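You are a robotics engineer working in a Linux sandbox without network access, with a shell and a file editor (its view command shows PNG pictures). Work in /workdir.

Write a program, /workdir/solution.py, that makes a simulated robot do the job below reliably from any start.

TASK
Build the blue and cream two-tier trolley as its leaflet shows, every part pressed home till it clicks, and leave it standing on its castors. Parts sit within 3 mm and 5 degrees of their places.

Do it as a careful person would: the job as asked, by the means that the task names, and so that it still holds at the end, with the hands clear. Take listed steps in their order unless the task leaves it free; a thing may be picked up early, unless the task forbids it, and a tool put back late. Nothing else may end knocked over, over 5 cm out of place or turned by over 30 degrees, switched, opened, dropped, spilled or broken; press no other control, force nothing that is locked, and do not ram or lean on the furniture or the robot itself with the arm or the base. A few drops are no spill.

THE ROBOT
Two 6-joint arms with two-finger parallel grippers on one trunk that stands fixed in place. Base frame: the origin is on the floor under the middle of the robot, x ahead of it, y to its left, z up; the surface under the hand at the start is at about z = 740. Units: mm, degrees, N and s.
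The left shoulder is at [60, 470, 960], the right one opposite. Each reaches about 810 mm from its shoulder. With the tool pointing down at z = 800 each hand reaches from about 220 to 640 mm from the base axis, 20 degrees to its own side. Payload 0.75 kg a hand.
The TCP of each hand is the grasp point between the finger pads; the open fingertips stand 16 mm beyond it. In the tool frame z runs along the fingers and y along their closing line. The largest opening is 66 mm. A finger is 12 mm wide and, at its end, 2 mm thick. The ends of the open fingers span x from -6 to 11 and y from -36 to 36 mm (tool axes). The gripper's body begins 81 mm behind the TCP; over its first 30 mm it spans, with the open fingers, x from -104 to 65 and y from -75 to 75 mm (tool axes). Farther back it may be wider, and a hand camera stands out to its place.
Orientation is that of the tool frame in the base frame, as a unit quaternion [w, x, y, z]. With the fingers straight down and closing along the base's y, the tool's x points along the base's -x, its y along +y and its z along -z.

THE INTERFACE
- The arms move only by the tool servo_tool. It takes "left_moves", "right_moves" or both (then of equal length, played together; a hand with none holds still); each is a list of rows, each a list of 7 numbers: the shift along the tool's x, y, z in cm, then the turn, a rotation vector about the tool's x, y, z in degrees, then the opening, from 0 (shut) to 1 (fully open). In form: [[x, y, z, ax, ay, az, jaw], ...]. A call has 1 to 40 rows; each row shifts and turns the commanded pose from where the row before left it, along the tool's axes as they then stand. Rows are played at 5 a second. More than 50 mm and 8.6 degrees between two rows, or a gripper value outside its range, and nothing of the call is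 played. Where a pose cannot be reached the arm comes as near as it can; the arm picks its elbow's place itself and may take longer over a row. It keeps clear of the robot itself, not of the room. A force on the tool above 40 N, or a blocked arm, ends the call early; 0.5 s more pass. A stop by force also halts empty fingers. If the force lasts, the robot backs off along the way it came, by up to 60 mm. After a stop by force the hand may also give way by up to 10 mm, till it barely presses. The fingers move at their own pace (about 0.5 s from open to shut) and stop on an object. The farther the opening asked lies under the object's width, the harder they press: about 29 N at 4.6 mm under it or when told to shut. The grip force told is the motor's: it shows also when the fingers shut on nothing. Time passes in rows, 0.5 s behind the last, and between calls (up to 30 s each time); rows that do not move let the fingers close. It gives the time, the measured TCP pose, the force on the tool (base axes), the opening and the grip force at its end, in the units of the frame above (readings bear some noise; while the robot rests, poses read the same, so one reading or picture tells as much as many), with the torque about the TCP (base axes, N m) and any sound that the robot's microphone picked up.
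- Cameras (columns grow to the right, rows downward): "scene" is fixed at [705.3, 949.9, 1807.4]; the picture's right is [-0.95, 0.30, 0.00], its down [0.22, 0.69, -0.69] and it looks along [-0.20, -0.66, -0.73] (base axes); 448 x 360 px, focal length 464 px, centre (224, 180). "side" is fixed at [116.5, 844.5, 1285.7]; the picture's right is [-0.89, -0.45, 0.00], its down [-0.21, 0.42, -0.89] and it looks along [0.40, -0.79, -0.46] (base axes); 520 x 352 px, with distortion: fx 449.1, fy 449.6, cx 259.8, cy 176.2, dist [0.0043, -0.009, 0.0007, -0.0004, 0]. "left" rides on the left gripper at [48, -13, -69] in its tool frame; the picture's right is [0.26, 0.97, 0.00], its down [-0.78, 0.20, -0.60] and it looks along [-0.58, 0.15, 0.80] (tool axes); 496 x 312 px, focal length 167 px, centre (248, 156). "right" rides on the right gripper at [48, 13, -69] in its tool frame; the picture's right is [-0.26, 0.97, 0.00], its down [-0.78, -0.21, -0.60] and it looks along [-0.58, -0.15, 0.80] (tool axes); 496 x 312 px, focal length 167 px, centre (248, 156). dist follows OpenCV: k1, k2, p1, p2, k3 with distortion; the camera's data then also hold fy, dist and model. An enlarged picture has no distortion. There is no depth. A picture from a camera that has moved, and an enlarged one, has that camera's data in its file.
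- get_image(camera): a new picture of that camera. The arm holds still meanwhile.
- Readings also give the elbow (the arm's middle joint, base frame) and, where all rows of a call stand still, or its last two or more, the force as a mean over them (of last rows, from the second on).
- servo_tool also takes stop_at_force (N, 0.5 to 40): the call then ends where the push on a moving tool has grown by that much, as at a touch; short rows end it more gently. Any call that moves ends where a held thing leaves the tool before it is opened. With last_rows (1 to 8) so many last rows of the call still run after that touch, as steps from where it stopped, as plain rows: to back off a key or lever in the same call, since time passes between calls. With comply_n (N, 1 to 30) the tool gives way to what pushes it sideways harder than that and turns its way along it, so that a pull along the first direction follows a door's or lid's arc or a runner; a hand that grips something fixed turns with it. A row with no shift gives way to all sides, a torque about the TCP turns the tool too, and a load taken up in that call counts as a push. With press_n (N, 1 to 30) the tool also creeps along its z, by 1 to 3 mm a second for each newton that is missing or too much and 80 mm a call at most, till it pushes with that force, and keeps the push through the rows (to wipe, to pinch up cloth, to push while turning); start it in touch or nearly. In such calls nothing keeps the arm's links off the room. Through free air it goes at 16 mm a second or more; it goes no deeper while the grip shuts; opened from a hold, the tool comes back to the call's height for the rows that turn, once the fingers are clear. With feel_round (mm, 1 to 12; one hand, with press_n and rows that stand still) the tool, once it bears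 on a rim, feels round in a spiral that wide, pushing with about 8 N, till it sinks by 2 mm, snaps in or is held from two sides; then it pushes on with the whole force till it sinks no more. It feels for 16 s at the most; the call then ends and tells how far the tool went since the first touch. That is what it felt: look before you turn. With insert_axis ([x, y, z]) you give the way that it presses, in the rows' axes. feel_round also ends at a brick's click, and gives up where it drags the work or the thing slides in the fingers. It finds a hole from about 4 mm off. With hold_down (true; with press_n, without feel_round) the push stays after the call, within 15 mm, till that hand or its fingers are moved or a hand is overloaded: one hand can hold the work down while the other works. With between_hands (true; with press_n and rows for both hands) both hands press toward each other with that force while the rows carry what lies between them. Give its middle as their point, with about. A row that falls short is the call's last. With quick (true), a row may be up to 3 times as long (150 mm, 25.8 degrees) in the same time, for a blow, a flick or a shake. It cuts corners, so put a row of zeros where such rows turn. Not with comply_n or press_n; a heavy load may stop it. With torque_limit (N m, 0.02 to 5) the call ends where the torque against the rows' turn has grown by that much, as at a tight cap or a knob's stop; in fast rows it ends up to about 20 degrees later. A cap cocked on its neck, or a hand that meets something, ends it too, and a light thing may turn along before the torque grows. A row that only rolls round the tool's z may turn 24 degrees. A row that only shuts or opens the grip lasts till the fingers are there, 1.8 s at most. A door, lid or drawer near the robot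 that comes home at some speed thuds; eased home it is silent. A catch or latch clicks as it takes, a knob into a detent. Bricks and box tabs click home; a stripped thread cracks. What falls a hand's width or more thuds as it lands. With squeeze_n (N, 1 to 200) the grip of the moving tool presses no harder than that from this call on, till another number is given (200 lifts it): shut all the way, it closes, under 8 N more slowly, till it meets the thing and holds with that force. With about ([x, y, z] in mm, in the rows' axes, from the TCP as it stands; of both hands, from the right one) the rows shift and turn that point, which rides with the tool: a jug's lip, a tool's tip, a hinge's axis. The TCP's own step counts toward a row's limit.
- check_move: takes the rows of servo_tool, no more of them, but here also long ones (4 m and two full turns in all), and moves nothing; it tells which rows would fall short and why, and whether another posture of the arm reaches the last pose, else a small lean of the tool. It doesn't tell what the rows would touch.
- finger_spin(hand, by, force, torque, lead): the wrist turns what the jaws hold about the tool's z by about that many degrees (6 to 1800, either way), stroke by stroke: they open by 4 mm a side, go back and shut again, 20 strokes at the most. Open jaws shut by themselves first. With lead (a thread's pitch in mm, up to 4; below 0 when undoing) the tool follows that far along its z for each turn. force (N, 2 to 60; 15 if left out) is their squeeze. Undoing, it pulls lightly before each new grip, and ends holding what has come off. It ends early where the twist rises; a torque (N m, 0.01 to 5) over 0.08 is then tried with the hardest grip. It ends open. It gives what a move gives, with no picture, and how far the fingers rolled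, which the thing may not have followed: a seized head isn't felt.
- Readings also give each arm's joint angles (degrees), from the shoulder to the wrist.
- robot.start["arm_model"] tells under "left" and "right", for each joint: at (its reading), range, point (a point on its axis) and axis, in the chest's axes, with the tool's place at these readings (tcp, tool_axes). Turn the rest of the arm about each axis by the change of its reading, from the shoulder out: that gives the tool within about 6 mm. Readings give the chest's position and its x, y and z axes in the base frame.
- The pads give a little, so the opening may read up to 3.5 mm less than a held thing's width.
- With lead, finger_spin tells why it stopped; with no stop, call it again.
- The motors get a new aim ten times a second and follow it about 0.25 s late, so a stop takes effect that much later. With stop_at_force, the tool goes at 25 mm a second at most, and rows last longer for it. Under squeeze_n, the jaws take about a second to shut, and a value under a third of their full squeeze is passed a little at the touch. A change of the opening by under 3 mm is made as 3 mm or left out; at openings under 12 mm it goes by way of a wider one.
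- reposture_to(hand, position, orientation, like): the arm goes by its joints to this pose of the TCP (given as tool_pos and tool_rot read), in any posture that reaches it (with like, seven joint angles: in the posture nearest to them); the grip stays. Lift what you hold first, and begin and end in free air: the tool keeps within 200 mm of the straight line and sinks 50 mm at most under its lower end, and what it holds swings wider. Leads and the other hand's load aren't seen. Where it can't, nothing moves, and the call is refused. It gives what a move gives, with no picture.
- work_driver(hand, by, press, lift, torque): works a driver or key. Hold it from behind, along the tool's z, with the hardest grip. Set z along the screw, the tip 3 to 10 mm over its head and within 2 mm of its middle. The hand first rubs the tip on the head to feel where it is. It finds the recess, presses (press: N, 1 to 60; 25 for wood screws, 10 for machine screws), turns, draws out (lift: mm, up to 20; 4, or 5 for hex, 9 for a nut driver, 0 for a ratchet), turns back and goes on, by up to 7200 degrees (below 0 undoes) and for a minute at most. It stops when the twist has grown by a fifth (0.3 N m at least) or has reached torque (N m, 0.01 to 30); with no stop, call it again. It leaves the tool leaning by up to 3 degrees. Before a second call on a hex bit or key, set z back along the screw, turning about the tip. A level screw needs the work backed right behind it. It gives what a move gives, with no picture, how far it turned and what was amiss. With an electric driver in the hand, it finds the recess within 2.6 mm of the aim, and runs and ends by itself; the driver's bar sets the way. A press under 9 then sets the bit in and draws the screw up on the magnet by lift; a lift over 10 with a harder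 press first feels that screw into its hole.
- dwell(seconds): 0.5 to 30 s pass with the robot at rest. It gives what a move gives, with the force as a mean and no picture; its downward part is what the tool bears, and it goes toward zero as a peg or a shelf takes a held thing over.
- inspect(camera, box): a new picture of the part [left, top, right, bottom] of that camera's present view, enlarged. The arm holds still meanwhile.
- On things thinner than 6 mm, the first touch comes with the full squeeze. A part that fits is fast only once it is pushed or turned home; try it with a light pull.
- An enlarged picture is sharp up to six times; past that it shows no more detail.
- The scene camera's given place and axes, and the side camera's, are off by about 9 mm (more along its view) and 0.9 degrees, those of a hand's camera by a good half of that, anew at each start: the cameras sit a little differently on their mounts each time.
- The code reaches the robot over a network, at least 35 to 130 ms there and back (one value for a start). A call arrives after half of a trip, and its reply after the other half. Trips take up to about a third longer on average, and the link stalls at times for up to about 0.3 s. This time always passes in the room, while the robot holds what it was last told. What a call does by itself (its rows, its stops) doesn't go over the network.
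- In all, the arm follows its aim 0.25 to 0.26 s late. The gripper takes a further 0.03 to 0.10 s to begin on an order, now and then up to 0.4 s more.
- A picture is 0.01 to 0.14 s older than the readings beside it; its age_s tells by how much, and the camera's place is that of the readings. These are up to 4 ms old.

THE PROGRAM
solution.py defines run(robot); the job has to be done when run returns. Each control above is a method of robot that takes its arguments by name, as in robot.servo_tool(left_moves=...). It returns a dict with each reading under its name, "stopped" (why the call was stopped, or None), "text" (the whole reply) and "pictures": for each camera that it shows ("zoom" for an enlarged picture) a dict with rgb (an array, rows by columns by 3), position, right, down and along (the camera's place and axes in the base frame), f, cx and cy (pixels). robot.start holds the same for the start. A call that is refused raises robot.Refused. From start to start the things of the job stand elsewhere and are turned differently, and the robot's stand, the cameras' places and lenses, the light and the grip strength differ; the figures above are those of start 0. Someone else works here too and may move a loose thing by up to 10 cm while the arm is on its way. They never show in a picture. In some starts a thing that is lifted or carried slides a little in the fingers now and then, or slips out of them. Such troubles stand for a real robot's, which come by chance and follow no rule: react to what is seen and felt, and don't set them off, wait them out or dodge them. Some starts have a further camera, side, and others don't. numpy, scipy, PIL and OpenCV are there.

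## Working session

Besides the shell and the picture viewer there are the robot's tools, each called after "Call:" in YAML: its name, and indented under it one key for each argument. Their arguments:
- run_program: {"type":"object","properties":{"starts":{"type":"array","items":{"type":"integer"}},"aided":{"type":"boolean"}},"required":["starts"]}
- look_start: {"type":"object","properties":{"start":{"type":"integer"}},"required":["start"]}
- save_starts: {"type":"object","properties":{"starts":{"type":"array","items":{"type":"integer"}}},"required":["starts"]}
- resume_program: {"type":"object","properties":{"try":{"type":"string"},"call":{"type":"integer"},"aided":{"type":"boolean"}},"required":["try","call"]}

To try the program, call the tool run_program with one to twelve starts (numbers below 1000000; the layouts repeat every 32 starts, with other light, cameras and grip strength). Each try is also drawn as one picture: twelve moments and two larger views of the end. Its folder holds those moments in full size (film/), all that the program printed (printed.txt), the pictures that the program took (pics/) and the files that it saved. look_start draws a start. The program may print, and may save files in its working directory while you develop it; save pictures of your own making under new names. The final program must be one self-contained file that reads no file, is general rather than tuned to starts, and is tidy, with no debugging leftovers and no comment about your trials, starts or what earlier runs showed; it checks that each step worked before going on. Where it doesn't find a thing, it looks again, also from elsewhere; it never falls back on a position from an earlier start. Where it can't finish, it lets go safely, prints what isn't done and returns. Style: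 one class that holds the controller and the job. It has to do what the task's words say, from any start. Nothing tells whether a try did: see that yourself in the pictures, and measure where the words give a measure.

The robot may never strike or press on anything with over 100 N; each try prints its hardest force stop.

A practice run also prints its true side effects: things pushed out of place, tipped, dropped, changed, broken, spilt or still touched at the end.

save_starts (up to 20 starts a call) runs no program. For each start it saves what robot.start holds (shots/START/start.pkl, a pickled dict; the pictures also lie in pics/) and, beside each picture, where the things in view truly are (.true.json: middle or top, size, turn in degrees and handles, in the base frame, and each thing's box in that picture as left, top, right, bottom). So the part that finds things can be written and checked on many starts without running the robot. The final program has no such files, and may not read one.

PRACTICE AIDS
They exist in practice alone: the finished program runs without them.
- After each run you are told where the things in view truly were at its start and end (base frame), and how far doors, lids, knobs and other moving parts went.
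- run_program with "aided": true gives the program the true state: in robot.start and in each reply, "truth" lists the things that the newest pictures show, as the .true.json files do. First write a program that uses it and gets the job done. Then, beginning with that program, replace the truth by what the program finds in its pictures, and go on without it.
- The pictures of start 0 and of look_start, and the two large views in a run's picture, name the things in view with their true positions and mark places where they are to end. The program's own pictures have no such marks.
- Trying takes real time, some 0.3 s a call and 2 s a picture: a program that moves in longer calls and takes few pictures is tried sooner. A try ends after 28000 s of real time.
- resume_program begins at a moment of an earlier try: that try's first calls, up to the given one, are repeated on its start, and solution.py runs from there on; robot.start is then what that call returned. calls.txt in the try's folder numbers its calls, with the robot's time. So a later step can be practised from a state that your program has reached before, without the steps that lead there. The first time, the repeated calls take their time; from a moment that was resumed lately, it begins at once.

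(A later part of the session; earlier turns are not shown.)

```bash
cd /workdir && cat src/30_parts.py
```

```text
def level(T, height):
    """The pose of a tray that lies flat at that height, either way up."""
    return frame(about(2, heading(T[:3, 0])) @ about(0, 180 * (T[2, 2] < 0)), [*T[:2, 3], height])


# ---------------------------------------------------------------- the small parts
# A part's frame lies at the end that goes into a socket, z along the part. A castor's wheel
# trails toward x and turns about y. Shapes are lists of convex pieces.

def lathe(*profile, arc=(0, 345), n=24):
    circle = about(2, np.linspace(*arc, n))[:, :2, 0]
    return np.vstack([flat(radius * circle, z) for radius, z in profile])


AXLE = np.array([8.5, 0, 36.3])
WHEEL = frame(np.c_[X, Z, -Y], AXLE)
TUBE_LENGTH, TUBE_PITCH, TUBE_HEIGHTS = 180.0, 45.0, (22.0, 6.2)
END_FOR_END = shift(Z * TUBE_LENGTH) @ turn(0, 180)
SHAPES = {
    "castor": [lathe((5.4, 0), (6.2, 1.2), (6.2, 15)), lathe((7.85, 15), (7.85, 18)), lathe((6.9, 18), (6.9, 32)),
               place(WHEEL, lathe((13, -11.9), (13.8, -11), (13.8, 11), (13, 11.9))),
               place(WHEEL, lathe((16.1, -10.5), (16.1, 10.5), arc=(-177, -10), n=12))],
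    "cap": [lathe((5.4, 0), (6.2, 1.2), (6.2, 9)), lathe((9.1, 9), (9.1, 17.5), (7, 22))],
    "tube": [lathe((6.2, 0), (6.2, TUBE_LENGTH))]}
MIDDLE = {"castor": np.array([5, 0, 28.0]), "cap": np.array([0, 0, 14.0]), "tube": Z * TUBE_LENGTH / 2}
RESTS = {  # the ways in which a part comes to lie, the usual one first
    "castor": [about(1, pitch) for pitch in (59, -91, 0, 15, 35)] + [about(0, 90), about(0, -90)],
    "cap": [about(1, 90), np.eye(3), about(1, 180)]}
BLOCKS = {"cap strip": (50, (200, 44, 14)), "castor block": (60, (236, 56, 22))}  # hole pitch, size
FAINT = 0.3  # the sharpness of an edge that is barely to be seen
TRAY_BLUE = np.array([0.70, 1, 1.22])
FINGER = ((18, -4, 11, 4), (-30, -20, 21, 24), (-50, -26, 33, 31), (-75, -32, 33, 38))  # z, x range, thickness
CALIBRATION_VIEWS = (  # yaw, tilt and roll of the left tool, and the camera's distance
    (0, 0, 0, 230), (10, 25, -30, 260), (-30, 30, 40, 210), (-45, 45, 0, 300), (-50, 80, 25, 260),
    (-85, 70, -50, 250), (-80, 25, 20, 200), (-140, 10, 0, 240), (-100, -15, 0, 170), (-60, 0, 60, 280),
    (-40, 15, -70, 170), (-10, 50, 60, 220))


def part_box(kind, T):
    points = np.vstack(SHAPES[kind])
    return box(T @ shift((points.min(0) + points.max(0)) / 2), np.ptp(points, axis=0) - 2)


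def corners(solid, margin=0):
    return place(solid.T, grid((1, -1), (1, -1), (1, -1)).T * (solid.half + margin))


def paint(image, pixels, value=1):
    """Fills the convex hull of the pixels."""
    hull = cv2.convexHull(np.round((np.clip(pixels, -4000, 4000) - 0.5) * 8).astype(np.int32))
    cv2.fillConvexPoly(image, hull, value, shift=3)


def shade(image, view, ends, nearest):
    """Fills the outline of the convex body with these corners, as far as it lies beyond a depth."""
    points = (ends[:, None, None] + (ends[:, None] - ends[:, None, None]) * np.linspace(0, 1, 12)[:, None]).reshape(-1, 3)
    points = points[place(inv(view.T), points)[:, 2] > nearest]
    if len(points):
        paint(image, project(view, points))


def hues(rgb, blur=0.8):
    """Red over green and green over blue, as logarithms, and the brightness."""
    light = np.log(cv2.GaussianBlur(rgb.astype(np.float32), (0, 0), blur) + 4)
    return light[..., 0] - light[..., 1], light[..., 1] - light[..., 2], np.exp(light[..., 1])


def blueness(rgb):
    """From -1 on wood, paper and cream plastic to 1 on blue plastic."""
    red, green, _ = hues(rgb)
    return np.clip(-(red + green + 0.12) / 0.12, -1, 1)


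def partness(rgb):
    """Like blueness, but it takes in the castors' dark grey hubs and cuts edges in their middle."""
    r, _, b = cv2.split(cv2.GaussianBlur(rgb.astype(np.float32), (0, 0), 0.9))
    share = np.interp(r, [60, 110], [0.82, 1.05]).astype(np.float32)
    return np.clip((b - share * r - 2) / (0.1 * r + 4), -1, 1)


def navyness(rgb):
    """From -1 on the blue tray, whose blue is greenish, to 1 on the castors."""
    r, g, b = cv2.split(cv2.GaussianBlur(rgb.astype(np.float32), (0, 0), 1.2))
    return np.clip((b - g - 0.92 * np.abs(g - r) - 1.5) / (0.02 * g + 0.7), -1, 1)


def creamness(rgb, gap=0.08):
    """From -1 on wood and blue plastic to 1 on cream plastic, which is at least by the gap less red than the wood."""
    red, green, light = hues(rgb)
    wood = min(np.median(np.r_[red[red > 0.14], 0.2]), 0.23)
    return np.clip(np.minimum((wood - gap - red) / 0.06, np.maximum((green - 0.07) / 0.06, (light - 235) / 10)), -1, 1)


def bar(length, width, yaw, reach, at=(0, 0)):
    """A square picture, reach pixels from middle to edge, of a turned rectangle."""
    u, v = np.meshgrid(*[np.arange(-reach, reach + 1)] * 2)
    p = np.stack([u, v], -1) @ about(2, yaw)[:2, :2] - at
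    return np.clip(np.array([length, width]) / 2 + 0.5 - np.abs(p), 0, 1).prod(-1).astype(np.float32)


def best_turns(image, kernel, yaws):
    """The best response of a turned kernel at each pixel, and the yaw that gives it."""
    responses = np.array([cv2.filter2D(image, -1, kernel(yaw), borderType=cv2.BORDER_CONSTANT) for yaw in yaws])
    return responses.max(0), np.asarray(yaws)[responses.argmax(0)]


def edge_points(evidence, covered):
    """Points, finer than a pixel, where the evidence changes its sign."""
    contours, _ = cv2.findContours((evidence > 0).astype(np.uint8), cv2.RETR_LIST, cv2.CHAIN_APPROX_NONE)
    u, v = np.vstack([c[::3, 0] for c in contours if len(c) > 60] + [np.zeros((0, 2), int)]).T
    blocked = cv2.dilate(np.pad(covered[1:-1, 1:-1], 1, constant_values=True).astype(np.uint8), np.ones((7, 7)))
    u, v = u[blocked[v, u] == 0], v[blocked[v, u] == 0]
    slope = np.c_[cv2.Sobel(evidence, -1, 1, 0)[v, u], cv2.Sobel(evidence, -1, 0, 1)[v, u]] / 8
    steep = norm(slope)[:, None] + 1e-6
    return np.c_[u, v] + 0.5 - slope / steep * np.clip(evidence[v, u, None] / steep, 0, 1)


def outline_distance(view, T, shape, pixels):
    """How far the pixels lie outside the outline of a shape, in mm at the shape."""
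    distances = []
    for piece in shape:
        hull = cv2.convexHull(project(view, place(T, piece)).astype(np.float32))[:, 0].astype(float)
        edges = np.roll(hull, -1, 0) - hull
        long = norm(edges) > 0.05
        normals = unit(edges[long]) @ [[0, -1], [1, 0]]
        distances.append((pixels @ normals.T - (hull[long] * normals).sum(1)).max(1))
    return np.min(distances, 0) * place(inv(view.T), place(T, shape[-1].mean(0)))[2] / view.f


def fit_outline(views, T, kind, prior, reach=(3, 2, 1.2, 0.8)):
    """Moves a part, from T, until its outline lies on the edges in the views.

    The prior weighs turns about and shifts along the part's own axes.
    """
    def pose(x):
        return T @ shift(MIDDLE[kind]) @ twist(x) @ shift(-MIDDLE[kind])

    x = np.zeros(6)
    for limit in reach:
        near = [v.edges[np.abs(outline_distance(v, pose(x), SHAPES[kind], v.edges)) < 1.5 * limit] for v in views]
        x = fit(lambda x: np.concatenate([outline_distance(v, pose(x), SHAPES[kind], p) for v, p in zip(views, near)]),
                x, prior, [limit, limit], step=0.05)
    return pose(x)


def agreement(views, T, kind):
    """The mean evidence inside the outline of a part, over the views."""
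    total, area = 0.0, 1.0
    for view in views:
        inside = np.zeros(view.evidence.shape, np.uint8)
        for piece in SHAPES[kind]:
            paint(inside, project(view, place(T, piece)))
        total += view.evidence[(inside > 0) & ~view.covered].sum()
        area += ((inside > 0) & ~view.covered).sum()
    return total / area


def contour(view, T, kind):
    """Points of a part, in its own axes, that make its outline in a view, and the outline's normals there."""
    points, normals = [], []
    for piece in SHAPES[kind]:
        ends = piece[cv2.convexHull(project(view, place(T, piece)).astype(np.float32), returnPoints=False)[:, 0]]
        for a, b in zip(ends, np.roll(ends, -1, 0)):
            points += list(np.linspace(a, b, int(norm(b - a) / 2) + 1, endpoint=False))
            normal = unit(np.diff(project(view, place(T, [a, b])), axis=0)[0]) @ [[0, -1], [1, 0]]
            normals += [normal] * (len(points) - len(normals))
    pixels = project(view, place(T, points))
    u, v = np.clip(pixels, 0, np.array(view.covered.shape[::-1]) - 1).astype(int).T
    seen = (outline_distance(view, T, SHAPES[kind], pixels) > -0.2) & ~view.covered[v, u] & (norm(pixels - np.c_[u, v]) < 2)
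    return np.array(points)[seen], np.array(normals)[seen]


def support(views, T, kind):
    """The share of a part's outline that runs along edges in the views."""
    near = [False]
    for view in views:
        pixels = project(view, place(T, contour(view, T, kind)[0]))
        near += list(cKDTree(view.edges).query(pixels)[0] * norm(T[:3, 3] - view.T[:3, 3]) / view.f < 1.5)
    return np.mean(near)


def sharpness(view, points, normals, blur):
    """For rows of points: how much each looks like an edge with that normal in the picture, and how much like clutter."""
    sigma = blur * view.f / norm(points[len(points) // 2].reshape(-1, 3).mean(0) - view.T[:3, 3])
    r, g, b = cv2.split(cv2.GaussianBlur(np.log(view.rgb + 10, dtype=np.float32), (0, 0), sigma) * np.float32(sigma / 8))
    image, pixels = cv2.merge([g, 3 * (r - g), 3 * (g - b)]), (project(view, points) - 0.5).astype(np.float32)
    dx, dy, seen = (cv2.remap(layer, pixels.reshape(len(points), -1, 2), None, cv2.INTER_LINEAR).reshape(*points.shape[:-1], -1)
                    for layer in (cv2.Sobel(image, -1, 1, 0), cv2.Sobel(image, -1, 0, 1), np.float32(~view.covered)))
    across, along = (norm(dx * n[..., :1] + dy * n[..., 1:]) for n in (normals, normals @ [[0, -1], [1, 0]]))
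    return (np.where(seen[..., 0] > 0.5, np.maximum(across - 1.5 * along, 0) / (across + 0.03), FAINT),
            np.where(seen[..., 0] > 0.5, along / (along + 0.03), FAINT / 2))


def contrast(view, T, kind, poses, blur):
    """For each of the poses, which lie near T: how sharply the picture changes across the part's outline."""
    points, normals = contour(view, T, kind)
    return sharpness(view, place(poses, points), normals, blur)[0] if len(points) else np.zeros((len(poses), 1))


def track(views, T, kind, plane):
    """Finds a part that may have slid or pivoted from T in the x-z plane of a frame of its own; with a score."""
    for blur, step, counts in ((0.7, 1, (11, 0, 11, 4)), (0.4, 0.5, (3, 3, 3, 2)), (0.25, 0.2, (2, 2, 2, 2))):
        x, y, z, pivot = step * grid(*(range(-n, n + 1) for n in counts))
        poses = T @ plane @ frame(about(1, 3 * pivot), np.c_[x, y, z]) @ inv(plane)
        score = np.hstack([contrast(view, T, kind, poses, blur) for view in views]).mean(1)
        best = np.argmax(score - (x ** 2 + z ** 2 + 4 * pivot ** 2 + 20 * y ** 2) / 4000)
        T = poses[best]
    return T, score[best]


def track_tube(views, T, grip):
    """Finds the low end of a tube that may have moved a little from T in fingers at the pose grip; with a score.

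    First comes the axis, with sharp edges beside it and no clutter between them, and then the end along it.
    """
    def facing(view):
        sight = T[:3, 3] - view.T[:3, 3]
        across = unit(np.cross(T[:3, 2], sight))
        normal = unit(np.diff(project(view, T[:3, 3] + np.outer([0, 1], across)), axis=0)[0])
        return across, np.cross(across, T[:3, 2]) * np.sign(sight @ T[:3, 2]), normal

    held, poses = (inv(T) @ grip)[2, 3], T @ turn(2, heading((inv(T) @ grip)[:3, 1]) - 90)
    top, tip, aside = grid(range(-3, 4), np.arange(-12, 12.1, 0.5), np.arange(-2.5, 2.6, 0.5))
    poses = poses @ frame(about(1, np.degrees((top - tip) / held)), np.c_[tip, aside, 0 * tip])
    axes = place(poses, np.outer(np.linspace(6, max(held, 40), 24), Z))
    score = -top ** 2 / 300 - tip ** 2 / 3000 - aside ** 2 / 150
    for view in views:
        across, _, normal = facing(view)
        edge, clutter = sharpness(view, axes[:, :, None] + np.outer([-6.1, 6.1, -4.5, -2, 2, 4.5], across), normal, 0.35)
        score += (edge[..., :2].mean((1, 2)) - clutter[..., 2:].mean((1, 2))) / len(views)
    T, ends = poses[score.argmax()], np.arange(30, -30.1, -0.5)
    axis, total = place(T, np.outer(ends, Z))[:, None], -(ends / 25) ** 2
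    for view in views:
        across, away, normal = facing(view)
        rim = 6.1 * about(2, np.linspace(30, 150, 9))[:, :2, 0] @ [across, away]
        normals = unit(np.gradient(project(view, T[:3, 3] + rim), axis=0)) @ [[0, -1], [1, 0]]
        total += np.cumsum(sharpness(view, axis + np.outer([-6.1, 6.1], across), normal, 0.35)[0].mean(1) - FAINT) / 2
        total += 18 * sharpness(view, axis + rim, normals, 0.35)[0].mean(1)
    return T @ shift(Z * ends[total.argmax()]), score.max() + FAINT / 2


def slipped(view, T, grip):
    """How far a tube has slid from T through fingers at the pose grip, and its pose then."""
    deeper, pivot = grid((-3, -1.5, 0, 1.5, 3), range(-55, 56))
    play, held, found = grip @ frame(about(1, pivot), np.outer(deeper, Z)) @ inv(grip), (inv(T) @ grip)[2, 3], []
    for slide in (s for s in range(-180, 181, 10) if 0 < held - s < TUBE_LENGTH):
        start = T @ shift(Z * slide)
        scores = (contrast(view, start, "tube", play @ start, 1) - 0.2).sum(1)
        found.append((scores.max() - abs(slide) / 15, slide, play[scores.argmax()] @ start))
    return max(found, key=lambda option: option[0])[1:]


def swivel(views, seat):
    """The angle by which a fitted castor is turned from the pose seat."""
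    angles, play = np.arange(-180, 180, 10), shift(grid(*[(-1, 0, 1)] * 3).T)
    scores = [np.hstack([contrast(view, T, "castor", play @ T, 0.7) for view in views]).mean(1).max()
              for T in seat @ turn(2, angles)]
    return angles[np.argmax(scores + 0.03 * (np.abs(angles) < 25))]


def find_rod(points, worth, random):
    """The pose of a tube along the line that gathers most worth among the points; or None."""
    def gathered(middle, axis):
        along = (points - middle) @ axis
        return (norm(points - middle) ** 2 - along ** 2 < 8 ** 2) & (np.abs(along) < 0.6 * TUBE_LENGTH)

    pairs = points[random.integers(len(points), size=(3000, 2))] if len(points) > 100 else []
    lines = [((a + b) / 2, unit(b - a)) for a, b in pairs if 90 < norm(b - a) < TUBE_LENGTH][:200]
    if not lines:
        return None
    middle, axis = max(lines, key=lambda line: worth[gathered(*line)].sum())
    for _ in range(4):
        near = gathered(middle, axis)
        middle = np.average(points[near], 0, worth[near])
        axis = np.linalg.eigh(np.cov(points[near].T, aweights=worth[near]))[1][:, 2]
        along = (points[near] - middle) @ axis
        middle = middle + axis * np.percentile(along, [2, 98]).mean()
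    if len(np.unique(along // 5)) * 5 < 0.55 * TUBE_LENGTH:
        return None
    for height in TABLE + np.array(TUBE_HEIGHTS):
        if abs(middle[2] - height) < 4 and abs(axis[2]) < 0.07:
            middle[2], axis[2] = height, 0
    return upright(np.cross(Z, axis), middle) @ turn(1, np.degrees(np.arccos(axis[2]))) @ shift(-MIDDLE["tube"])


def match_part(views, kind, point, ground):
    """The pose in which a part on the ground best explains the evidence near a point, and how well; or None."""
    plane, reach, play = shift([*point[:2], ground + 12]), 48, 24
    maps = []
    for view in views:
        evidence = Record(**{**vars(view), "rgb": np.where(view.covered, 0, view.evidence).astype(np.float32)})
        image, seen = rectify(evidence, plane, (reach + play, reach + play), 1)
        maps.append(image * seen)

    def match(R):
        T, score = frame(R) @ shift(-MIDDLE[kind]), 0
        T = shift([*point[:2], ground - place(T, np.vstack(SHAPES[kind]))[:, 2].min()]) @ T
        for view, image in zip(views, maps):
            shadow, eye = np.zeros((2 * reach, 2 * reach), np.float32), view.T[:3, 3] - plane[:3, 3]
            for piece in SHAPES[kind]:
                rays = place(T, piece) - view.T[:3, 3]
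                paint(shadow, (eye - rays * eye[2] / rays[:, 2:])[:, :2] + reach + 0.5)
            score = score + cv2.matchTemplate(image, shadow, cv2.TM_CCORR) / len(views)
        _, top, _, at = cv2.minMaxLoc(score)
        return top, shift([at[0] - play, at[1] - play, 0]) @ T

    matches = [(*max(map(match, about(2, np.arange(0, 360, 10)) @ rest), key=lambda found: found[0]), 0.1 * (i > 0))
               for i, rest in enumerate(RESTS[kind])]
    matches.sort(key=lambda found: -found[0])
    fits = []
    for area, resting, rarity in matches[:3]:
        if area > max(100, 0.75 * matches[0][0]):
            T = fit_outline(views, resting, kind, [0.03] * 3 + [0.1] * 3)
            inside, outline = agreement(views, T, kind), support(views, T, kind)
            merit = outline + (inside + area / matches[0][0]) / 2 - rarity - abs(slope(T) - slope(resting)) / 200
            fits.append(Record(kind=kind, T=T, point=place(T, MIDDLE[kind]), area=area, merit=merit,
                               sure=inside > 0.5 and outline > 0.6))
    return max(fits, key=lambda found: found.merit, default=None)


# ---------------------------------------------------------------- ways to hold things

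PAD = np.array([3.5, 0, 16])  # the middle of the fingertips' edge, in the tool's axes
HOLDS = {  # the opening for each hold, and the widths that it may read
    "wheel": (36, 17, 38), "disc": (44, 17, 40), "stem": (24, 9, 16), "hood": (50, 27.4, 32.6),
    "fitted castor": (50, 19.5, 25), "cap": (27, 14.5, 19.5), "lump": (33, 9, 28), "tube": (26, 5.5, 14),
    "wall": (24, 0.7, 5)}
GENTLE = {"disc": 9, "lump": 9}  # the squeeze for holds from which a part might shoot out
KINDS = {"wheel": "castor", "disc": "castor", "stem": "castor", "hood": "castor", "cap": "cap", "lump": "cap", "tube": "tube"}
LOADS = {  # spheres (x, y, z, radius) that cover what a hand carries
    "wheel": [[0, 0, 0, 39]], "disc": [[-9, 0, 12, 29]], "castor": [[5, 0, 28, 28]],
    "cap": [[0, 0, 12, 14]], "lump": [[0, 0, 9, 15]],
    "tube": [[0, 0, z, 11] for z in range(6, 180, 14)],
    "wall": grid(np.linspace(-136, 136, 9), np.linspace(-75, 75, 5), [17], [27]).T}
LYING = {"castor": (25, -31, -15), "cap": (22, 25, 0), "tube": (95, 10, -35)}  # half length; a grip's pitch and place
DROPS = np.array([0, 4, 8, 16, 32])  # from how high a part may be let go
SEAT = {"castor": 15, "cap": 9, "tube": 16}
ENTERED = {"castor": 6.5, "cap": 4.5, "tube": 4.5}  # the depth that shows a peg to be in its socket
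FIRM_HOOK = np.array([  # a peg's way into a socket: ahead, up, its lean, and the force
    [-4, 9, 16, 0], [-4, 4, 16, 0], [-4, 1, 16, 1], [-4, -0.5, 16, 3], [-1, -1, 16, 4], [2, -1.5, 16, 4],
    [5, -2, 16, 4], [7, -2, 16, 4], [7, -2.5, 12, 4], [6, -3, 8, 4], [5, -4, 4, 4], [4, -5, 0, 4], [3, -7, 0, 4]])
LIGHT_HOOK = np.array([  # the same for a trolley that rolls away
    [-3, 10, 24, 0], [-3, 6, 24, 0], [-3, 3, 24, 0], [-3, 0.5, 24, 0], [-2, -1, 24, 0], [0, -1.5, 24, 0],
    [2, -2, 24, 0], [3, -2, 24, 0], [3, -3, 19, 0], [3, -4, 14, 0], [2.5, -5, 9, 0], [2, -6, 4, 0], [1.5, -8, 0, 0]])
CAP_HOOK = np.array([
    [-3, 10, 22, 0], [-3, 6, 22, 0], [-3, 3, 22, 0], [-3, 0.5, 22, 1], [-2, -1, 22, 2], [0, -1.5, 22, 2.5], [2, -2, 22, 2.5],
    [3, -2, 22, 2.5], [3, -3, 17, 2.5], [3, -4, 12, 2.5], [3, -5, 8, 2.5], [3, -6, 4, 2.5], [3, -8, 0, 2.5]])
TRAY_LANDING = np.array([[1.5, -6.5, 3, 0], [1, -7, 2, 0], [0.5, -7.5, 1, 0], [0, -8, 0, 0], [0, -11, 0, 0]])
TUBE_TOP = TRAY[2] - SEAT["tube"] + TUBE_LENGTH  # above the blue tray's underside
STOREY = TUBE_TOP - 15
FITTED = {  # the tray that takes each kind of part, and the height and size of a box round the fitted part
    "castor": ("blue", -18, [44, 44, 35]), "tube": ("blue", 105, [16, 16, 182]), "cap": ("cream", 40, [18, 18, 13])}
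HOOKS = {"castor": FIRM_HOOK, "tube": LIGHT_HOOK, "cap": CAP_HOOK}
PUSHES = {"castor": (9, 16, 22, 27), "tube": (9, 14, 18, 22), "cap": (9, 13), "head": (9, 13, 17), "tray": (9, 14, 18, 22)}
YAWS = np.arange(0, 360, 15)


def upright(across, origin):
    """The frame with z up whose y lies along a level direction."""
    return frame(about(2, heading(across) - 90), origin)


def fingers(pitch, flip, tips):
    """The tool pitched about y, with the middle of its fingertips at a point."""
    return frame(about(1, pitch) @ pointing(flip, 0), tips) @ shift(-PAD)


def slope(T):
    return np.degrees(np.arcsin(np.clip(T[2, 2], -1, 1)))


def tube_grips(along, pitch, flip, depth):
    """Tool poses, in a tube's axes, that come from its x side and lean toward its upper end."""
    return shift(np.multiply.outer(along, Z)) @ turn(1, 90) @ fingers(-pitch, flip, -np.multiply.outer(depth, Z))


def grasps(hold, T, ground):
    """Tool poses that take a part from the ground by a hold, their costs, and the part's pose in the tool.

    A castor that is held by its wheel swings freely; its pose is then that of its axle, with z along the tool.
    A part that is taken anyhow, as a lump or disc, has the pose of the ground under it.
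    """
    if hold == "wheel":
        pitch, flip, yaw, roll, depth = grid(range(-50, 51, 10), (0, 180), (0, -12, 12, -24, 24),
                                             (0, -8, 8, -16, 16), (10, 2, -5))
        grip = fingers(0, flip, -np.outer(depth, Z))
        poses = upright(T[:3, 1], place(T, AXLE)) @ turn(2, yaw) @ turn(0, roll) @ turn(1, pitch) @ grip
        return poses, np.abs(yaw) + 1.5 * np.abs(roll) + pitch ** 2 / 80 + 3 * (10 - depth), inv(grip)
    if hold == "tube":
        end, along, pitch, flip, roll = grid((0, 1), (50, 57, 64, 75), (0, 10, 20, 30), (0, 180), (0, -15, 15))
        lying = (upright(np.cross(Z, T[:3, 2]), T[:3, 3]) @ turn(1, 90 - slope(T)) @ turn(2, 180)
                 @ np.array([np.eye(4), END_FOR_END])[end.astype(int)])
        height = lying[:, 2, 3] + along * lying[:, 2, 2] - ground
        depth = np.minimum(height - 1.5 - pitch / 10 - np.abs(roll) / 5, 9)
        grips = tube_grips(along, pitch, flip, depth)
        poses = lying @ turn(2, roll) @ grips
        return poses, along / 2 + np.abs(roll) - pitch + 12 * (9 - depth), inv(grips)
    if hold in ("lump", "disc"):
        centre, yaws = (MIDDLE["cap"], range(-90, 90, 10)) if hold == "lump" else (AXLE, range(-45, 46, 15))
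        yaw, pitch, flip, roll = grid(yaws, range(-55, 56, 5), (0, 180), (0, -10, 10, -20, 20))
        lying, height = upright(np.cross(Z, T[:3, :3] @ centre), place(T, centre)), place(T, centre)[2] - ground
        depth = min(height - 2, 10) - np.abs(pitch) / 12 - np.abs(roll) * HOLDS[hold][0] / 125
        poses = lying @ turn(2, yaw) @ turn(0, roll) @ fingers(pitch, flip, -np.outer(depth, Z))
        cost = (60 + 30 * np.abs(np.sin(np.radians(2 * yaw))) + np.abs(yaw) / 6 + np.abs(pitch) / 3 + 2 * np.abs(roll)
                + (hold == "disc") * (40 + roll ** 2 / 5))
        return poses, np.where(depth > 0, cost, np.inf), inv(poses) @ lying @ shift(-Z * height)
    pitch, flip, yaw, roll = grid(range(-45, 51, 5), (0, 180), (0, -6, 6), (0, -6, 6))
    lean, tilt = np.radians(pitch + slope(T)), np.radians(pitch)
    if hold == "stem":
        along = 13.5 - 6.5 / np.cos(lean) - 4.8 * np.maximum(np.tan(lean), 0)
        cost = np.where(np.abs(pitch + slope(T) + 5) < 21, (pitch + slope(T)) ** 2 / 20, np.inf)
    else:
        along, cost = 10.7 + 6 * np.abs(np.cos(lean)) + 6 * max(T[2, 2], 0), 0 * pitch
    points = place(T, np.outer(along, Z))
    depth = np.minimum(points[:, 2] - ground - 1.2 - 6 * np.abs(np.sin(tilt)) - np.abs(roll) / 4, 6)
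    sideways = -depth * np.tan(tilt) * (hold == "stem")
    grip = fingers(pitch, flip, np.c_[sideways, 0 * depth, -depth])
    poses = upright(np.cross(Z, T[:3, 2]), points) @ turn(2, yaw) @ turn(0, roll) @ grip
    cost = cost + 2 * np.abs(yaw) + 2 * np.abs(roll) + np.where(depth < 1.5, np.inf, 0)
    return poses, cost, inv(grip) @ turn(1, 90 - slope(T)) @ shift(-np.outer(along, Z))


def lowering(hold, inside):
    """Ways, in poses of a held part, that lay it down at the origin, and their costs."""
    if hold == "wheel":
        pitch = np.arange(-45, 46, 15)
        path = np.array([[-30, 0, 70], [-30, 0, 41], [-10, 0, 30], [7, 0, 20], [15, 0, 17.3]])
        return shift(path) @ turn(1, pitch)[:, None], pitch ** 2 / 80
    if hold in ("lump", "disc"):
        return shift(np.add.outer(DROPS, [50, 15, 2.5])[..., None] * Z), 20 * DROPS
    lying = about(1, 90) @ about(2, -heading(inside[2, :3]))
    turns = {"stem": [about(1, 59), about(1, 75)], "cap": about(1, np.array([90, 80, 100, 65, 115])),
             "tube": [lying], "hood": [about(2, 90) @ about(0, 45), about(2, -90) @ about(0, -45)]}[hold]
    turns, extra = [*turns, pointing(0, 0) @ inside[:3, :3]], np.r_[5 * np.arange(len(turns)), 200]
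    index, drop = grid(range(len(turns)), DROPS).astype(int)
    T = frame(np.array(turns)[index]) @ shift(-MIDDLE[KINDS[hold]])
    lift = drop - place(T, np.vstack(SHAPES[KINDS[hold]]))[..., 2].min(1)
    return shift(np.add.outer(lift, [50, 15, 1.5])[..., None] * Z) @ T[:, None], extra[index] + 20 * drop


def near_socket(hand):
    """The socket of the upturned tray that lies nearest to a hand."""
    return SOCKETS[1 if hand == "left" else 3]


def tray_walls(T):
    """The four walls of a tray, as solids."""
    return {f"wall {i}": box(T @ turn(2, 90 * i) @ shift([WALLS[i % 2], 0, TRAY[2] / 2]), [3, TRAY[1 - i % 2], TRAY[2]])
            for i in range(4)}


def wall_grips(x, y, pitch, flip):
    """Tool poses, in a tray's axes, that pinch the wall at (x, y) from the open side."""
    return frame(about(2, np.where(np.abs(y) < WALLS[1], 90, 0)), np.stack([x, y, 0 * x], -1)) @ fingers(pitch, flip, Z * 12)


def long_wall_grips():
    """Wall grips at the middle of a tray's long side, and their costs."""
    pitch, flip = grid(range(-40, 41, 5), (0, 180))
    return wall_grips(-11 * np.tan(np.radians(pitch)), 0 * pitch + WALLS[1], pitch, flip), np.abs(pitch) / 3


HOOD_GRIPS = np.array([shift([8.3, 0, 30]) @ turn(0, lean) @ turn(2, flip) @ fingers(0, 0, -Z * 7)
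                       for lean, flip in product((0, 15, -15, 30, -30), (90, -90))])


def approach(poses, back=(55, 20, 0)):
    """Ways that lead along the tool to the poses."""
    return poses[..., None, :, :] @ shift(-np.outer(back, Z))
```

```bash
cd /workdir && cat src/50_control.py
```

```text
class TrolleyBuilder:
    """The controller of both arms and the job."""

    def __init__(self, robot):
        self.robot, self.reading = robot, robot.start
        self.arms = {hand: Record(
            shoulder=np.add(robot.start["arm_model"][hand]["point"][1], robot.start["chest position"]),
            offsets=np.zeros(6), base=np.eye(4), eye=camera_mount(hand), command=None, sense=np.ones(6),
            opening=OPENING, hold=None, inside=None, escape=None, load=NO_LOAD,
            gain=np.ones(3, np.float32)) for hand in HANDS}
        self.focal = robot.start["pictures"]["left"]["f"]
        self.solids, self.trays, self.parts = {"platform": box(np.eye(4), PLATFORM)}, {}, {}
        self.fitted = {kind: set() for kind in SHAPES}
        for hand, arm in self.arms.items():
            arm.base = shift(arm.shoulder)
            self.solids[hand] = box(shift(arm.shoulder - 100 * Z), [200, 200, 260])
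        self.snaps, self.stacked, self.site = 0, False, None
        self.front, self.left, self.spots = None, None, None  # the table's edges, and places well within them
        self.relays, self.awkward = [], []  # where parts were laid down, and where they could not be reached
        self.misses = []  # where a hold failed, and which
        self.lay_bys = []  # where the trolley has been rolled to look under it
        self.random, self.retries = np.random.default_rng(0), 0

    @staticmethod
    def expect(condition, trouble):
        if not condition:
            raise RuntimeError(trouble)

    # ------------------------------------------------------------ readings and kinematics

    def call(self, control, **arguments):
        self.reading = getattr(self.robot, control)(**arguments)
        for line in self.reading["text"].splitlines():
            if line.startswith("heard"):
                self.snaps += line.count("snap") + line.count("click") - line.count("pop")
        return not self.reading["stopped"]

    def joints(self, hand):
        """The joint readings, sharpened by the finer reading of the tool's place."""
        q = np.delete(self.reading[hand + "_joint angles"], 2) * JOINT_SIGN[hand]
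        miss = self.reading[hand + "_tool_pos"] - self.arms[hand].shoulder - chain(q)[2][:3, 3]
        return q + np.linalg.pinv(jacobian(q, np.zeros(3)), 1e-2) @ miss

    def forward(self, hand, q):
        arm = self.arms[hand]
        return arm.base @ chain(q + arm.offsets)[2]

    def pose(self, hand):
        return self.forward(hand, self.joints(hand))

    def width(self, hand):
        return self.reading[hand + "_grip_width"]

    def inverse(self, hand, T, near=None):
        """Joint angles for tool poses, with the wrist nearest to a posture; nan where there are none."""
        arm = self.arms[hand]
        near = self.joints(hand) if near is None else near
        both = np.array([unchain(inv(arm.base) @ T, flip) - arm.offsets for flip in (1, -1)])
        both[~allowed(both)] = np.nan
        way = np.nan_to_num(np.abs(both - near).sum(-1), nan=np.inf)
        return np.where((way[0] <= way[1])[..., None], both[0], both[1])

    # ------------------------------------------------------------ room

    def body(self, hand, q, opening=None, load=None):
        """Centres and radii of the spheres that cover the forearm, the hand and its load."""
        arm = self.arms[hand]
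        spheres = np.r_[hand_spheres(hand, self.width(hand) if opening is None else opening),
                        arm.load if load is None else load]
        elbow, wrist, T = chain(q + arm.offsets)
        along = np.linspace(0, 1, 7)[:, None]
        forearm = place(arm.base, wrist[..., None, :] * (1 - along) + elbow[..., None, :] * along)
        return (np.concatenate([place(arm.base @ T, spheres[:, :3]), forearm], -2),
                np.r_[spheres[:, 3], np.full(7, 45)])

    def room(self, hand, q, opening=None, load=None, ignore=(), more=None):
        """The gap that each posture leaves to the table, the things on it, the other arm and more solids."""
        gap = np.full(len(q), -np.inf)
        valid = ~np.isnan(q).any(-1)
        if not valid.any():
            return gap
        centres, radii = self.body(hand, q[valid], opening, load)
        least = np.full(centres.shape[:2], 100.0) if "table" in ignore else centres[..., 2] - TABLE + 3
        low, high = centres.min(0), centres.max(0)
        for name, solid in {**self.solids, **(more or {})}.items():
            close = box_distance(solid, (low + high) / 2) - norm(high - low) / 2 - radii < 30
            if name not in ignore and close.any():
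                least[:, close] = np.minimum(least[:, close], box_distance(solid, centres[:, close]))
        if "arm" not in ignore:
            others, sizes = self.body(OTHER[hand], self.joints(OTHER[hand]))
            apart, index = cKDTree(others).query(centres[:, ::3], distance_upper_bound=150)
            least[:, ::3] = np.minimum(least[:, ::3], apart - np.r_[sizes, 0][index] - 25)
        gap[valid] = np.minimum((least - radii).min(-1), 30)
        return gap

    def way_room(self, hand, a, b, margin):
        """Whether the straight way between two postures is free; its ends may be tighter."""
        steps = int(np.abs((b - a) * [3, 3, 2, 1, 1, 0.7]).max() / 4) + 3
        gap = self.room(hand, np.linspace(a, b, steps))
        ramp = np.arange(steps) * 2.0
        return (gap >= np.minimum(margin, np.minimum(gap[0] + ramp, gap[-1] + ramp[::-1]) - 2)).all()

    def detours(self, hand, q, margin):
        """Postures in free air that the arm can go to straight from q."""
        T = self.forward(hand, q)
        x, y, z, back = grid((0, -50), (0, 70 * SIDE[hand]), (0, 50, 140), (0, 90))[:, 1:]
        moves = frame(p=np.c_[x, y, z]) @ T @ shift(-np.outer(back, Z))
        if margin < 10:
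            shifts, turns = self.random.normal(size=(2, 30, 3))
            moves = np.r_[moves, shift(35 * shifts) @ T @ frame(rot(10 * turns))]
        options = np.r_[self.inverse(hand, moves, q), [self.home(hand)],
                        q + self.random.normal(size=(20, 6)) * [15, 15, 15, 20, 25, 20] - [0, 20, 0, 0, 0, 0]]
        options = options[allowed(options) & (np.abs(options[:, 4]) > 10) & (self.room(hand, options) > margin / 2)]
        return [via for via in options if self.way_room(hand, q, via, margin)]

    def route(self, hand, start, goal):
        """Postures that lead to the goal through free air, or None. It grows ways from both ends until two meet."""
        outward, inward, tried = [[start]], [[goal]], set()
        for margin in np.repeat([12, 6, 2, -2], 4):
            lengths = [np.array([norm(np.diff(way, axis=0)).sum() for way in ways]) for ways in (outward, inward)]
            gaps = norm(np.array([way[-1] for way in outward])[:, None] - [way[-1] for way in inward])
            order = zip(*np.unravel_index(np.argsort(np.add.outer(*lengths) + 1.2 * gaps, axis=None), gaps.shape))
            for a, b in [pair for pair in order if (*pair, margin) not in tried][:80]:
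                tried.add((a, b, margin))
                if self.way_room(hand, outward[a][-1], inward[b][-1], margin):
                    return outward[a][1:] + inward[b][::-1]
            for ways in (outward, inward):
                way = ways[self.random.integers(len(ways))]
                ways += [way + [via] for via in self.detours(hand, way[-1], margin)]
        return None

    def effort(self, hand, ways):
        """The strain of following each way, a row of tool poses, with the better bend of the wrist."""
        arm = self.arms[hand]
        return np.min([strain(unchain(inv(arm.base) @ ways, flip) - arm.offsets).max(-1) for flip in (1, -1)], 0)

    def plan(self, hand, ways, cost=0, margin=0, **room):
        """The best of several ways, each a row of tool poses, that the arm can follow; or None.

        The more often a step has failed, the more chance has a say.
        """
        arm = self.arms[hand]
        q = np.concatenate([unchain(inv(arm.base) @ ways, flip) - arm.offsets for flip in (1, -1)])
        cost = (np.tile(cost + 7 * self.retries * self.random.random(len(ways)), 2) + strain(q).max(1)
                + 0.02 * np.abs(q[:, 0] - self.joints(hand)).sum(1))
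        cost[np.isnan(cost) | (np.abs(q - np.roll(q, 1, 1))[:, 1:] > 50).any((1, 2))] = np.inf
        order, best = np.argsort(cost)[:np.isfinite(cost).sum()], None
        for some in np.array_split(order, len(order) * q.shape[1] // 150 + 1):
            if len(some) == 0 or (best and cost[some[0]] > best.cost):
                break
            gap = self.room(hand, q[some].reshape(-1, 6), **room).reshape(len(some), -1) - margin
            tight = 20 * np.exp(-np.abs(gap.min(1)) / 3) + 20 * np.exp(-np.abs(gap[:, 0]) / 5)
            total = np.where(gap.min(1) > 0, cost[some] + tight, np.inf)
            i = some[total.argmin()]
            if total.min() < (best.cost if best else np.inf):
                best = Record(hand=hand, index=i % len(ways), poses=ways[i % len(ways)], q=q[i], cost=total.min())
        return best

    # ------------------------------------------------------------ motion

    @staticmethod
    def home(hand):
        return np.array([-15.0 * SIDE[hand], -25, 105, 0, 85, 0])

    def swing(self, hand, q):
        """Goes straight through joint space, and so learns again what the arm is commanded to."""
        arm = self.arms[hand]
        sense = np.tanh((q - self.joints(hand)) / 0.3)
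        command = command_for(q, sense)
        T = chain(command)[2]
        done = self.call("reposture_to", hand=hand, position=(T[:3, 3] + arm.shoulder).tolist(),
                         orientation=np.roll(Rotation.from_matrix(T[:3, :3]).as_quat(), 1).tolist(),
                         like=np.insert(command * JOINT_SIGN[hand], 2, 0).tolist())
        arm.command, arm.sense = command if done else None, sense
        return done

    def travel(self, hand, goal):
        """Takes the hand through free air to a posture. False if there is no way or something stopped it."""
        pending = self.route(hand, self.joints(hand), goal)
        if not pending:
            legs = [self.route(hand, self.joints(hand), self.home(hand)), self.route(hand, self.home(hand), goal)]
            pending = all(legs) and legs[0] + legs[1]
        for _ in range(40 if pending else 0):
            try:
                if not self.swing(hand, pending[0]):
                    break
                pending.pop(0)
                if not pending:
                    return True
            except self.robot.Refused:
                start = self.joints(hand)
                share = min((0.5, 0.35, 0.65), key=lambda s: abs(start[4] + s * (pending[0] - start)[4]) < 12)
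                pending.insert(0, start + share * (pending[0] - start))
        return False

    def park(self, *hands):
        """Takes the hands out of the way; if one is hemmed in, it goes after the other."""
        for hand in hands * 2:
            if np.abs(self.joints(hand) - self.home(hand)).max() > 5:
                self.travel(hand, self.home(hand))
        self.expect(all(np.abs(self.joints(hand) - self.home(hand)).max() < 10 for hand in hands), "an arm is hemmed in")

    def play(self, commands, **options):
        """Plays equally long lists of joint commands, each from the arm's present one. False if stopped."""
        q = np.array([[self.arms[hand].command, *commands[hand]] for hand in commands])
        needed = np.r_[True, (np.abs(np.diff(q, axis=1))[..., :3] > 0.1).any((0, 2))] | (np.arange(q.shape[1]) % 2 == 0)
        needed[-1] = True
        aims = chain(q[:, needed])[2]
        steps = inv(aims[:, :-1]) @ aims[:, 1:]
        turns = norm(rotvec(steps[..., :3, :3].reshape(-1, 3, 3))).reshape(steps.shape[:2])
        parts = np.maximum(turns / 5, norm(steps[..., :3, 3]) / 25).max(0).astype(int) + 1
        rows = {}
        for hand, moves in zip(commands, steps):
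            pieces = [np.r_[[np.eye(4)], between(np.eye(4), move, n)] for move, n in zip(moves, parts)]
            moves = np.concatenate([inv(p[:-1]) @ p[1:] for p in pieces] + [[np.eye(4)] * 2])
            rows[hand] = np.c_[moves[:, :3, 3] / 10, rotvec(moves[:, :3, :3]),
                               np.full(len(moves), self.arms[hand].opening / OPENING)].tolist()
        done = all(self.call("servo_tool", **{h + "_moves": rows[h][first:first + 40] for h in rows}, **options)
                   for first in range(0, parts.sum() + 2, 40))
        for hand in commands:
            self.arms[hand].command = commands[hand][-1] if done else None
        return done

    def follow(self, paths, forces=None, point=None, **options):
        """Takes one or both hands through equally long lists of poses. False if the call was stopped.

        With forces, a point of the tool exerts one of them at each pose. Wherever a joint turns round,
        a row of its own first takes up the joint's friction. Poses beyond the reach are drawn in.
        """
        commands = {}
        for hand, poses in paths.items():
            arm, q = self.arms[hand], self.joints(hand)
            if arm.command is None:
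                self.swing(hand, q)
            last, drift = arm.command, np.clip(arm.command - command_for(q, arm.sense), -1.5, 1.5)
            commands[hand] = []
            for i, T in enumerate(inv(arm.base) @ poses):
                wrist = place(T, -HAND * Z)
                T = shift(unit(wrist) * min(REACH - norm(wrist), 0)) @ T
                goal = min((unchain(T, flip) - arm.offsets for flip in (1, -1)), key=lambda g: np.abs(g - q).sum())
                sense = np.where(np.abs(goal - q) > STILL, np.sign(goal - q), arm.sense)
                load = 0 if forces is None else torques(goal + arm.offsets, point, forces[i])
                before, after = command_for(goal, arm.sense, load) + drift, command_for(goal, sense, load) + drift
                commands[hand] += [last + after - before, after]
                last, q, arm.sense = after, goal, sense
        return self.play(commands, **options)

    def glide(self, goals, step=10, **options):
        """Moves one or both hands along straight lines, by about step mm a row."""
        ways = [inv(self.pose(hand)) @ T for hand, T in goals.items()]
        n = int(max(max(norm(T[:3, 3]) / step, norm(rotvec(T[:3, :3])) / 4) for T in ways)) + 1
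        return self.follow({hand: between(self.pose(hand), T, n) for hand, T in goals.items()}, **options)

    def eased(self, hand, T, point, weights):
        """A pose that brings a point of the tool to its place at T, and spares the stiff joints a reversal.

        The weights tell how many mm a degree about each of the tool's axes is worth.
        """
        q = self.joints(hand)
        moves = inv(self.pose(hand)) @ np.r_[self.forward(hand, q + 0.01 * np.eye(6)), [T]]
        effects = np.c_[place(moves, point) - point, rotvec(moves[:, :3, :3]) * weights]
        options = []
        for free in product((1, 0), repeat=3):
            J = effects[:6].T / 0.01 * [*free, 1, 1, 1]
            change = np.linalg.solve(J.T @ J + 0.02 * np.eye(6), J.T @ effects[6])
            turned = (change * self.arms[hand].sense < -STILL)[:3]
            options.append((norm(J @ change - effects[6]) ** 2 + turned @ [0.4, 1.2, 1.2], change))
        return self.forward(hand, q + min(options, key=lambda option: option[0])[1])

    def settle(self, hand, T, point=np.zeros(3), tolerance=0.4, weights=0.6):
        """Glides to a pose and corrects what is left over, unless something holds it up. False if it doesn't get there."""
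        def miss():
            left = inv(T) @ self.pose(hand)
            return np.hypot(norm(place(left, point) - point), weights / 2 * norm(rotvec(left[:3, :3])))

        arm = self.arms[hand]
        if miss() > 4 and not self.glide({hand: T}, 6, comply_n=30):
            return False
        for limit in [tolerance] * 5 + [2.5] * 3:
            if arm.command is not None and np.abs(arm.command - command_for(self.joints(hand), arm.sense))[:3].max() > 1.1:
                self.note("held up", miss())
                return miss() < 3
            if not limit < miss() < 25:
                break
            if not self.follow({hand: [self.eased(hand, T, point, weights)]}, comply_n=30):
                return False
        return miss() < 5

    def grip(self, hands, opening, squeeze=200):
        """Opens or shuts the fingers of a hand, or of several, to an opening in mm and with at most that force."""
        hands = [hands] if hands in HANDS else hands
        for hand in hands:
            self.arms[hand].opening = opening
        self.call("servo_tool", **{h + "_moves": [[0] * 6 + [opening / OPENING]] * 2 for h in hands}, squeeze_n=squeeze)

    # ------------------------------------------------------------ looking

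    def picture(self, hand, target=None, size=None):
        """A picture from a hand; with a target, enlarged to take in size mm around it."""
        self.call("dwell", seconds=0.5)
        q = self.joints(hand)
        T = self.forward(hand, q) @ self.arms[hand].eye
        if target is None:
            reply = self.robot.get_image(camera=hand)
        else:
            p = place(inv(T), target)
            half = IMAGE_SIZE / 2 * np.clip(size * self.focal / p[2] / IMAGE_SIZE[1], 1 / 6, 1)
            middle = np.clip(IMAGE_SIZE / 2 + self.focal * p[:2] / p[2], half, IMAGE_SIZE - half)
            reply = self.robot.inspect(camera=hand, box=[int(v) for v in (*middle - half, *middle + half)])
        shot = reply["pictures"][hand if target is None else "zoom"]
        return Record(rgb=shot["rgb"] * self.arms[hand].gain, f=shot["f"], centre=np.array([shot["cx"], shot["cy"]]),
                      T=T, q=q, hand=hand, fingers=[(self.pose(each), self.width(each)) for each in HANDS])

    def covered(self, view, names=()):
        """The pixels that show a finger or one of the named solids."""
        mask = np.zeros(view.rgb.shape[:2], np.uint8)
        for (tool, opening), side, sections in product(view.fingers, (1, -1), zip(FINGER, FINGER[1:])):
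            ends = [[x, side * (opening / 2 + y), z] for z, *span, thick in sections for x, y in product(span, (-1, thick))]
            shade(mask, view, place(tool, ends), 27)
        for name in set(names) & set(self.solids):
            shade(mask, view, corners(self.solids[name], 1), 40)
        return mask > 0

    def hidden(self, hand, eyes, target, ignore=()):
        """Whether a solid or the other hand stands between each eye and the target."""
        way = unit(eyes - target)[:, None] * np.arange(10, 150, 5)[:, None] + target
        centres, radii = self.body(OTHER[hand], self.joints(OTHER[hand]), load=NO_LOAD)
        blocked = (norm(way[:, :, None] - centres) < radii).any((1, 2))
        for name, solid in self.solids.items():
            if name not in ignore:
                blocked |= (box_distance(solid, way) < 4).any(1)
        return blocked

    def viewpoints(self, hand, target, distance, direction=Z, ignore=(), avoid=()):
        """Yields free postures whose camera sees the target from about that direction and distance."""
        arm = self.arms[hand]
        bearing = heading(target - arm.shoulder)
        yaw, tilt, roll, far = grid(range(-90, 91, 30), (-30, -15, 0, 15, 30, 45, 60), (-60, -30, 0, 30, 60),
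                                    (1, 1.3, 1.7))
        R = pointing(bearing + yaw, tilt, roll)
        sight = R @ unit([26, -6 * SIDE[hand], 16] - arm.eye[:3, 3])  # past the fingertips
        eyes = target - sight * (distance * far)[:, None]
        q = self.inverse(hand, frame(R, eyes - R @ arm.eye[:3, 3]))
        cost = (np.degrees(np.arccos(np.clip(-sight @ unit(direction), -1, 1))) + 50 * (far - 1)
                + 0.04 * np.abs(q - self.joints(hand)).sum(1) + 0.08 * np.abs(q[:, 3]) + 200 * (np.abs(q[:, 4]) < 15))
        for view in avoid:
            cost += 90 * np.clip(1 - norm(unit(view.T[:3, 3] - target) + sight) / 0.65, 0, 1)
        order = np.argsort(cost)[:np.isfinite(cost).sum()]
        for some in np.array_split(order, len(order) // 40 + 1):
            good = some[(self.room(hand, q[some]) > 20) & ~self.hidden(hand, eyes[some], target, ignore)]
            yield from q[good[:1]]

    def look(self, hand, target, distance, size=None, **wishes):
        """Goes to a viewpoint and takes a picture there; None if it gets to none."""
        for _, q in zip(range(3), self.viewpoints(hand, np.asarray(target, float), distance, **wishes)):
            if self.travel(hand, q):
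                return self.picture(hand, target if size else None, size)
        return None

    def look_round(self, count, hand, target, distance, size=None, **wishes):
        """Up to so many pictures of a target, from different sides."""
        views = []
        for _ in range(count):
            view = self.look(hand, target, distance, size, avoid=views, **wishes)
            views += [view] if view else []
        return views
```

```bash
cd /workdir && cat tmp/pp3.py; cat runs/077_start211/printed.txt; python3 tmp/pp3.py 077_start211 620 800 1
```

```text
import sys,glob,cv2,numpy as np,os
run=sys.argv[1]; a,b=float(sys.argv[2]),float(sys.argv[3]); step=int(sys.argv[4]) if len(sys.argv)>4 else 1; ims=[]
fs=sorted(glob.glob('/workdir/runs/%s/pics/*.png'%run),key=lambda f:int(os.path.basename(f).split('_')[0]))
calls=[l.split() for l in open('/workdir/runs/%s/calls.txt'%run)]
calls=[c for c in calls if len(c)>3 and c[3] in('get_image','inspect')]
print(len(fs),len(calls),[os.path.basename(f) for f in fs[:6]])
fs=fs[len(fs)-len(calls):]
for f,c in [(f,c) for f,c in zip(fs,calls) if a<=float(c[1])<=b][::step]:
    im=cv2.imread(f); im=cv2.resize(im,(372,234))
    im=(255*(im/255.)**.7).astype(np.uint8); cv2.putText(im,'%s t%s %s'%(c[0],c[1],f.split('/')[-1][:-4]),(4,16),0,.5,(0,255,255),2); ims.append(im)
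c=4
while len(ims)%c: ims.append(0*ims[0])
cv2.imwrite('/workdir/tmp/o.png',np.vstack([np.hstack(ims[i:i+c]) for i in range(0,len(ims),c)]))
Trouble: the fingers missed the cap.
Trouble: no further cap is to be found.
Trouble: no further cap is to be found.
Trouble: no further cap is to be found.
Trouble: no further cap is to be found.
Trouble: no further cap is to be found.
Trouble: no further cap is to be found.
Trouble: no further cap is to be found.
Not done: cap 4, the last check.
745 741 ['000_scene.png', '000_left.png', '000_right.png', '000_side.png', '003_left.png', '008_left.png']
```

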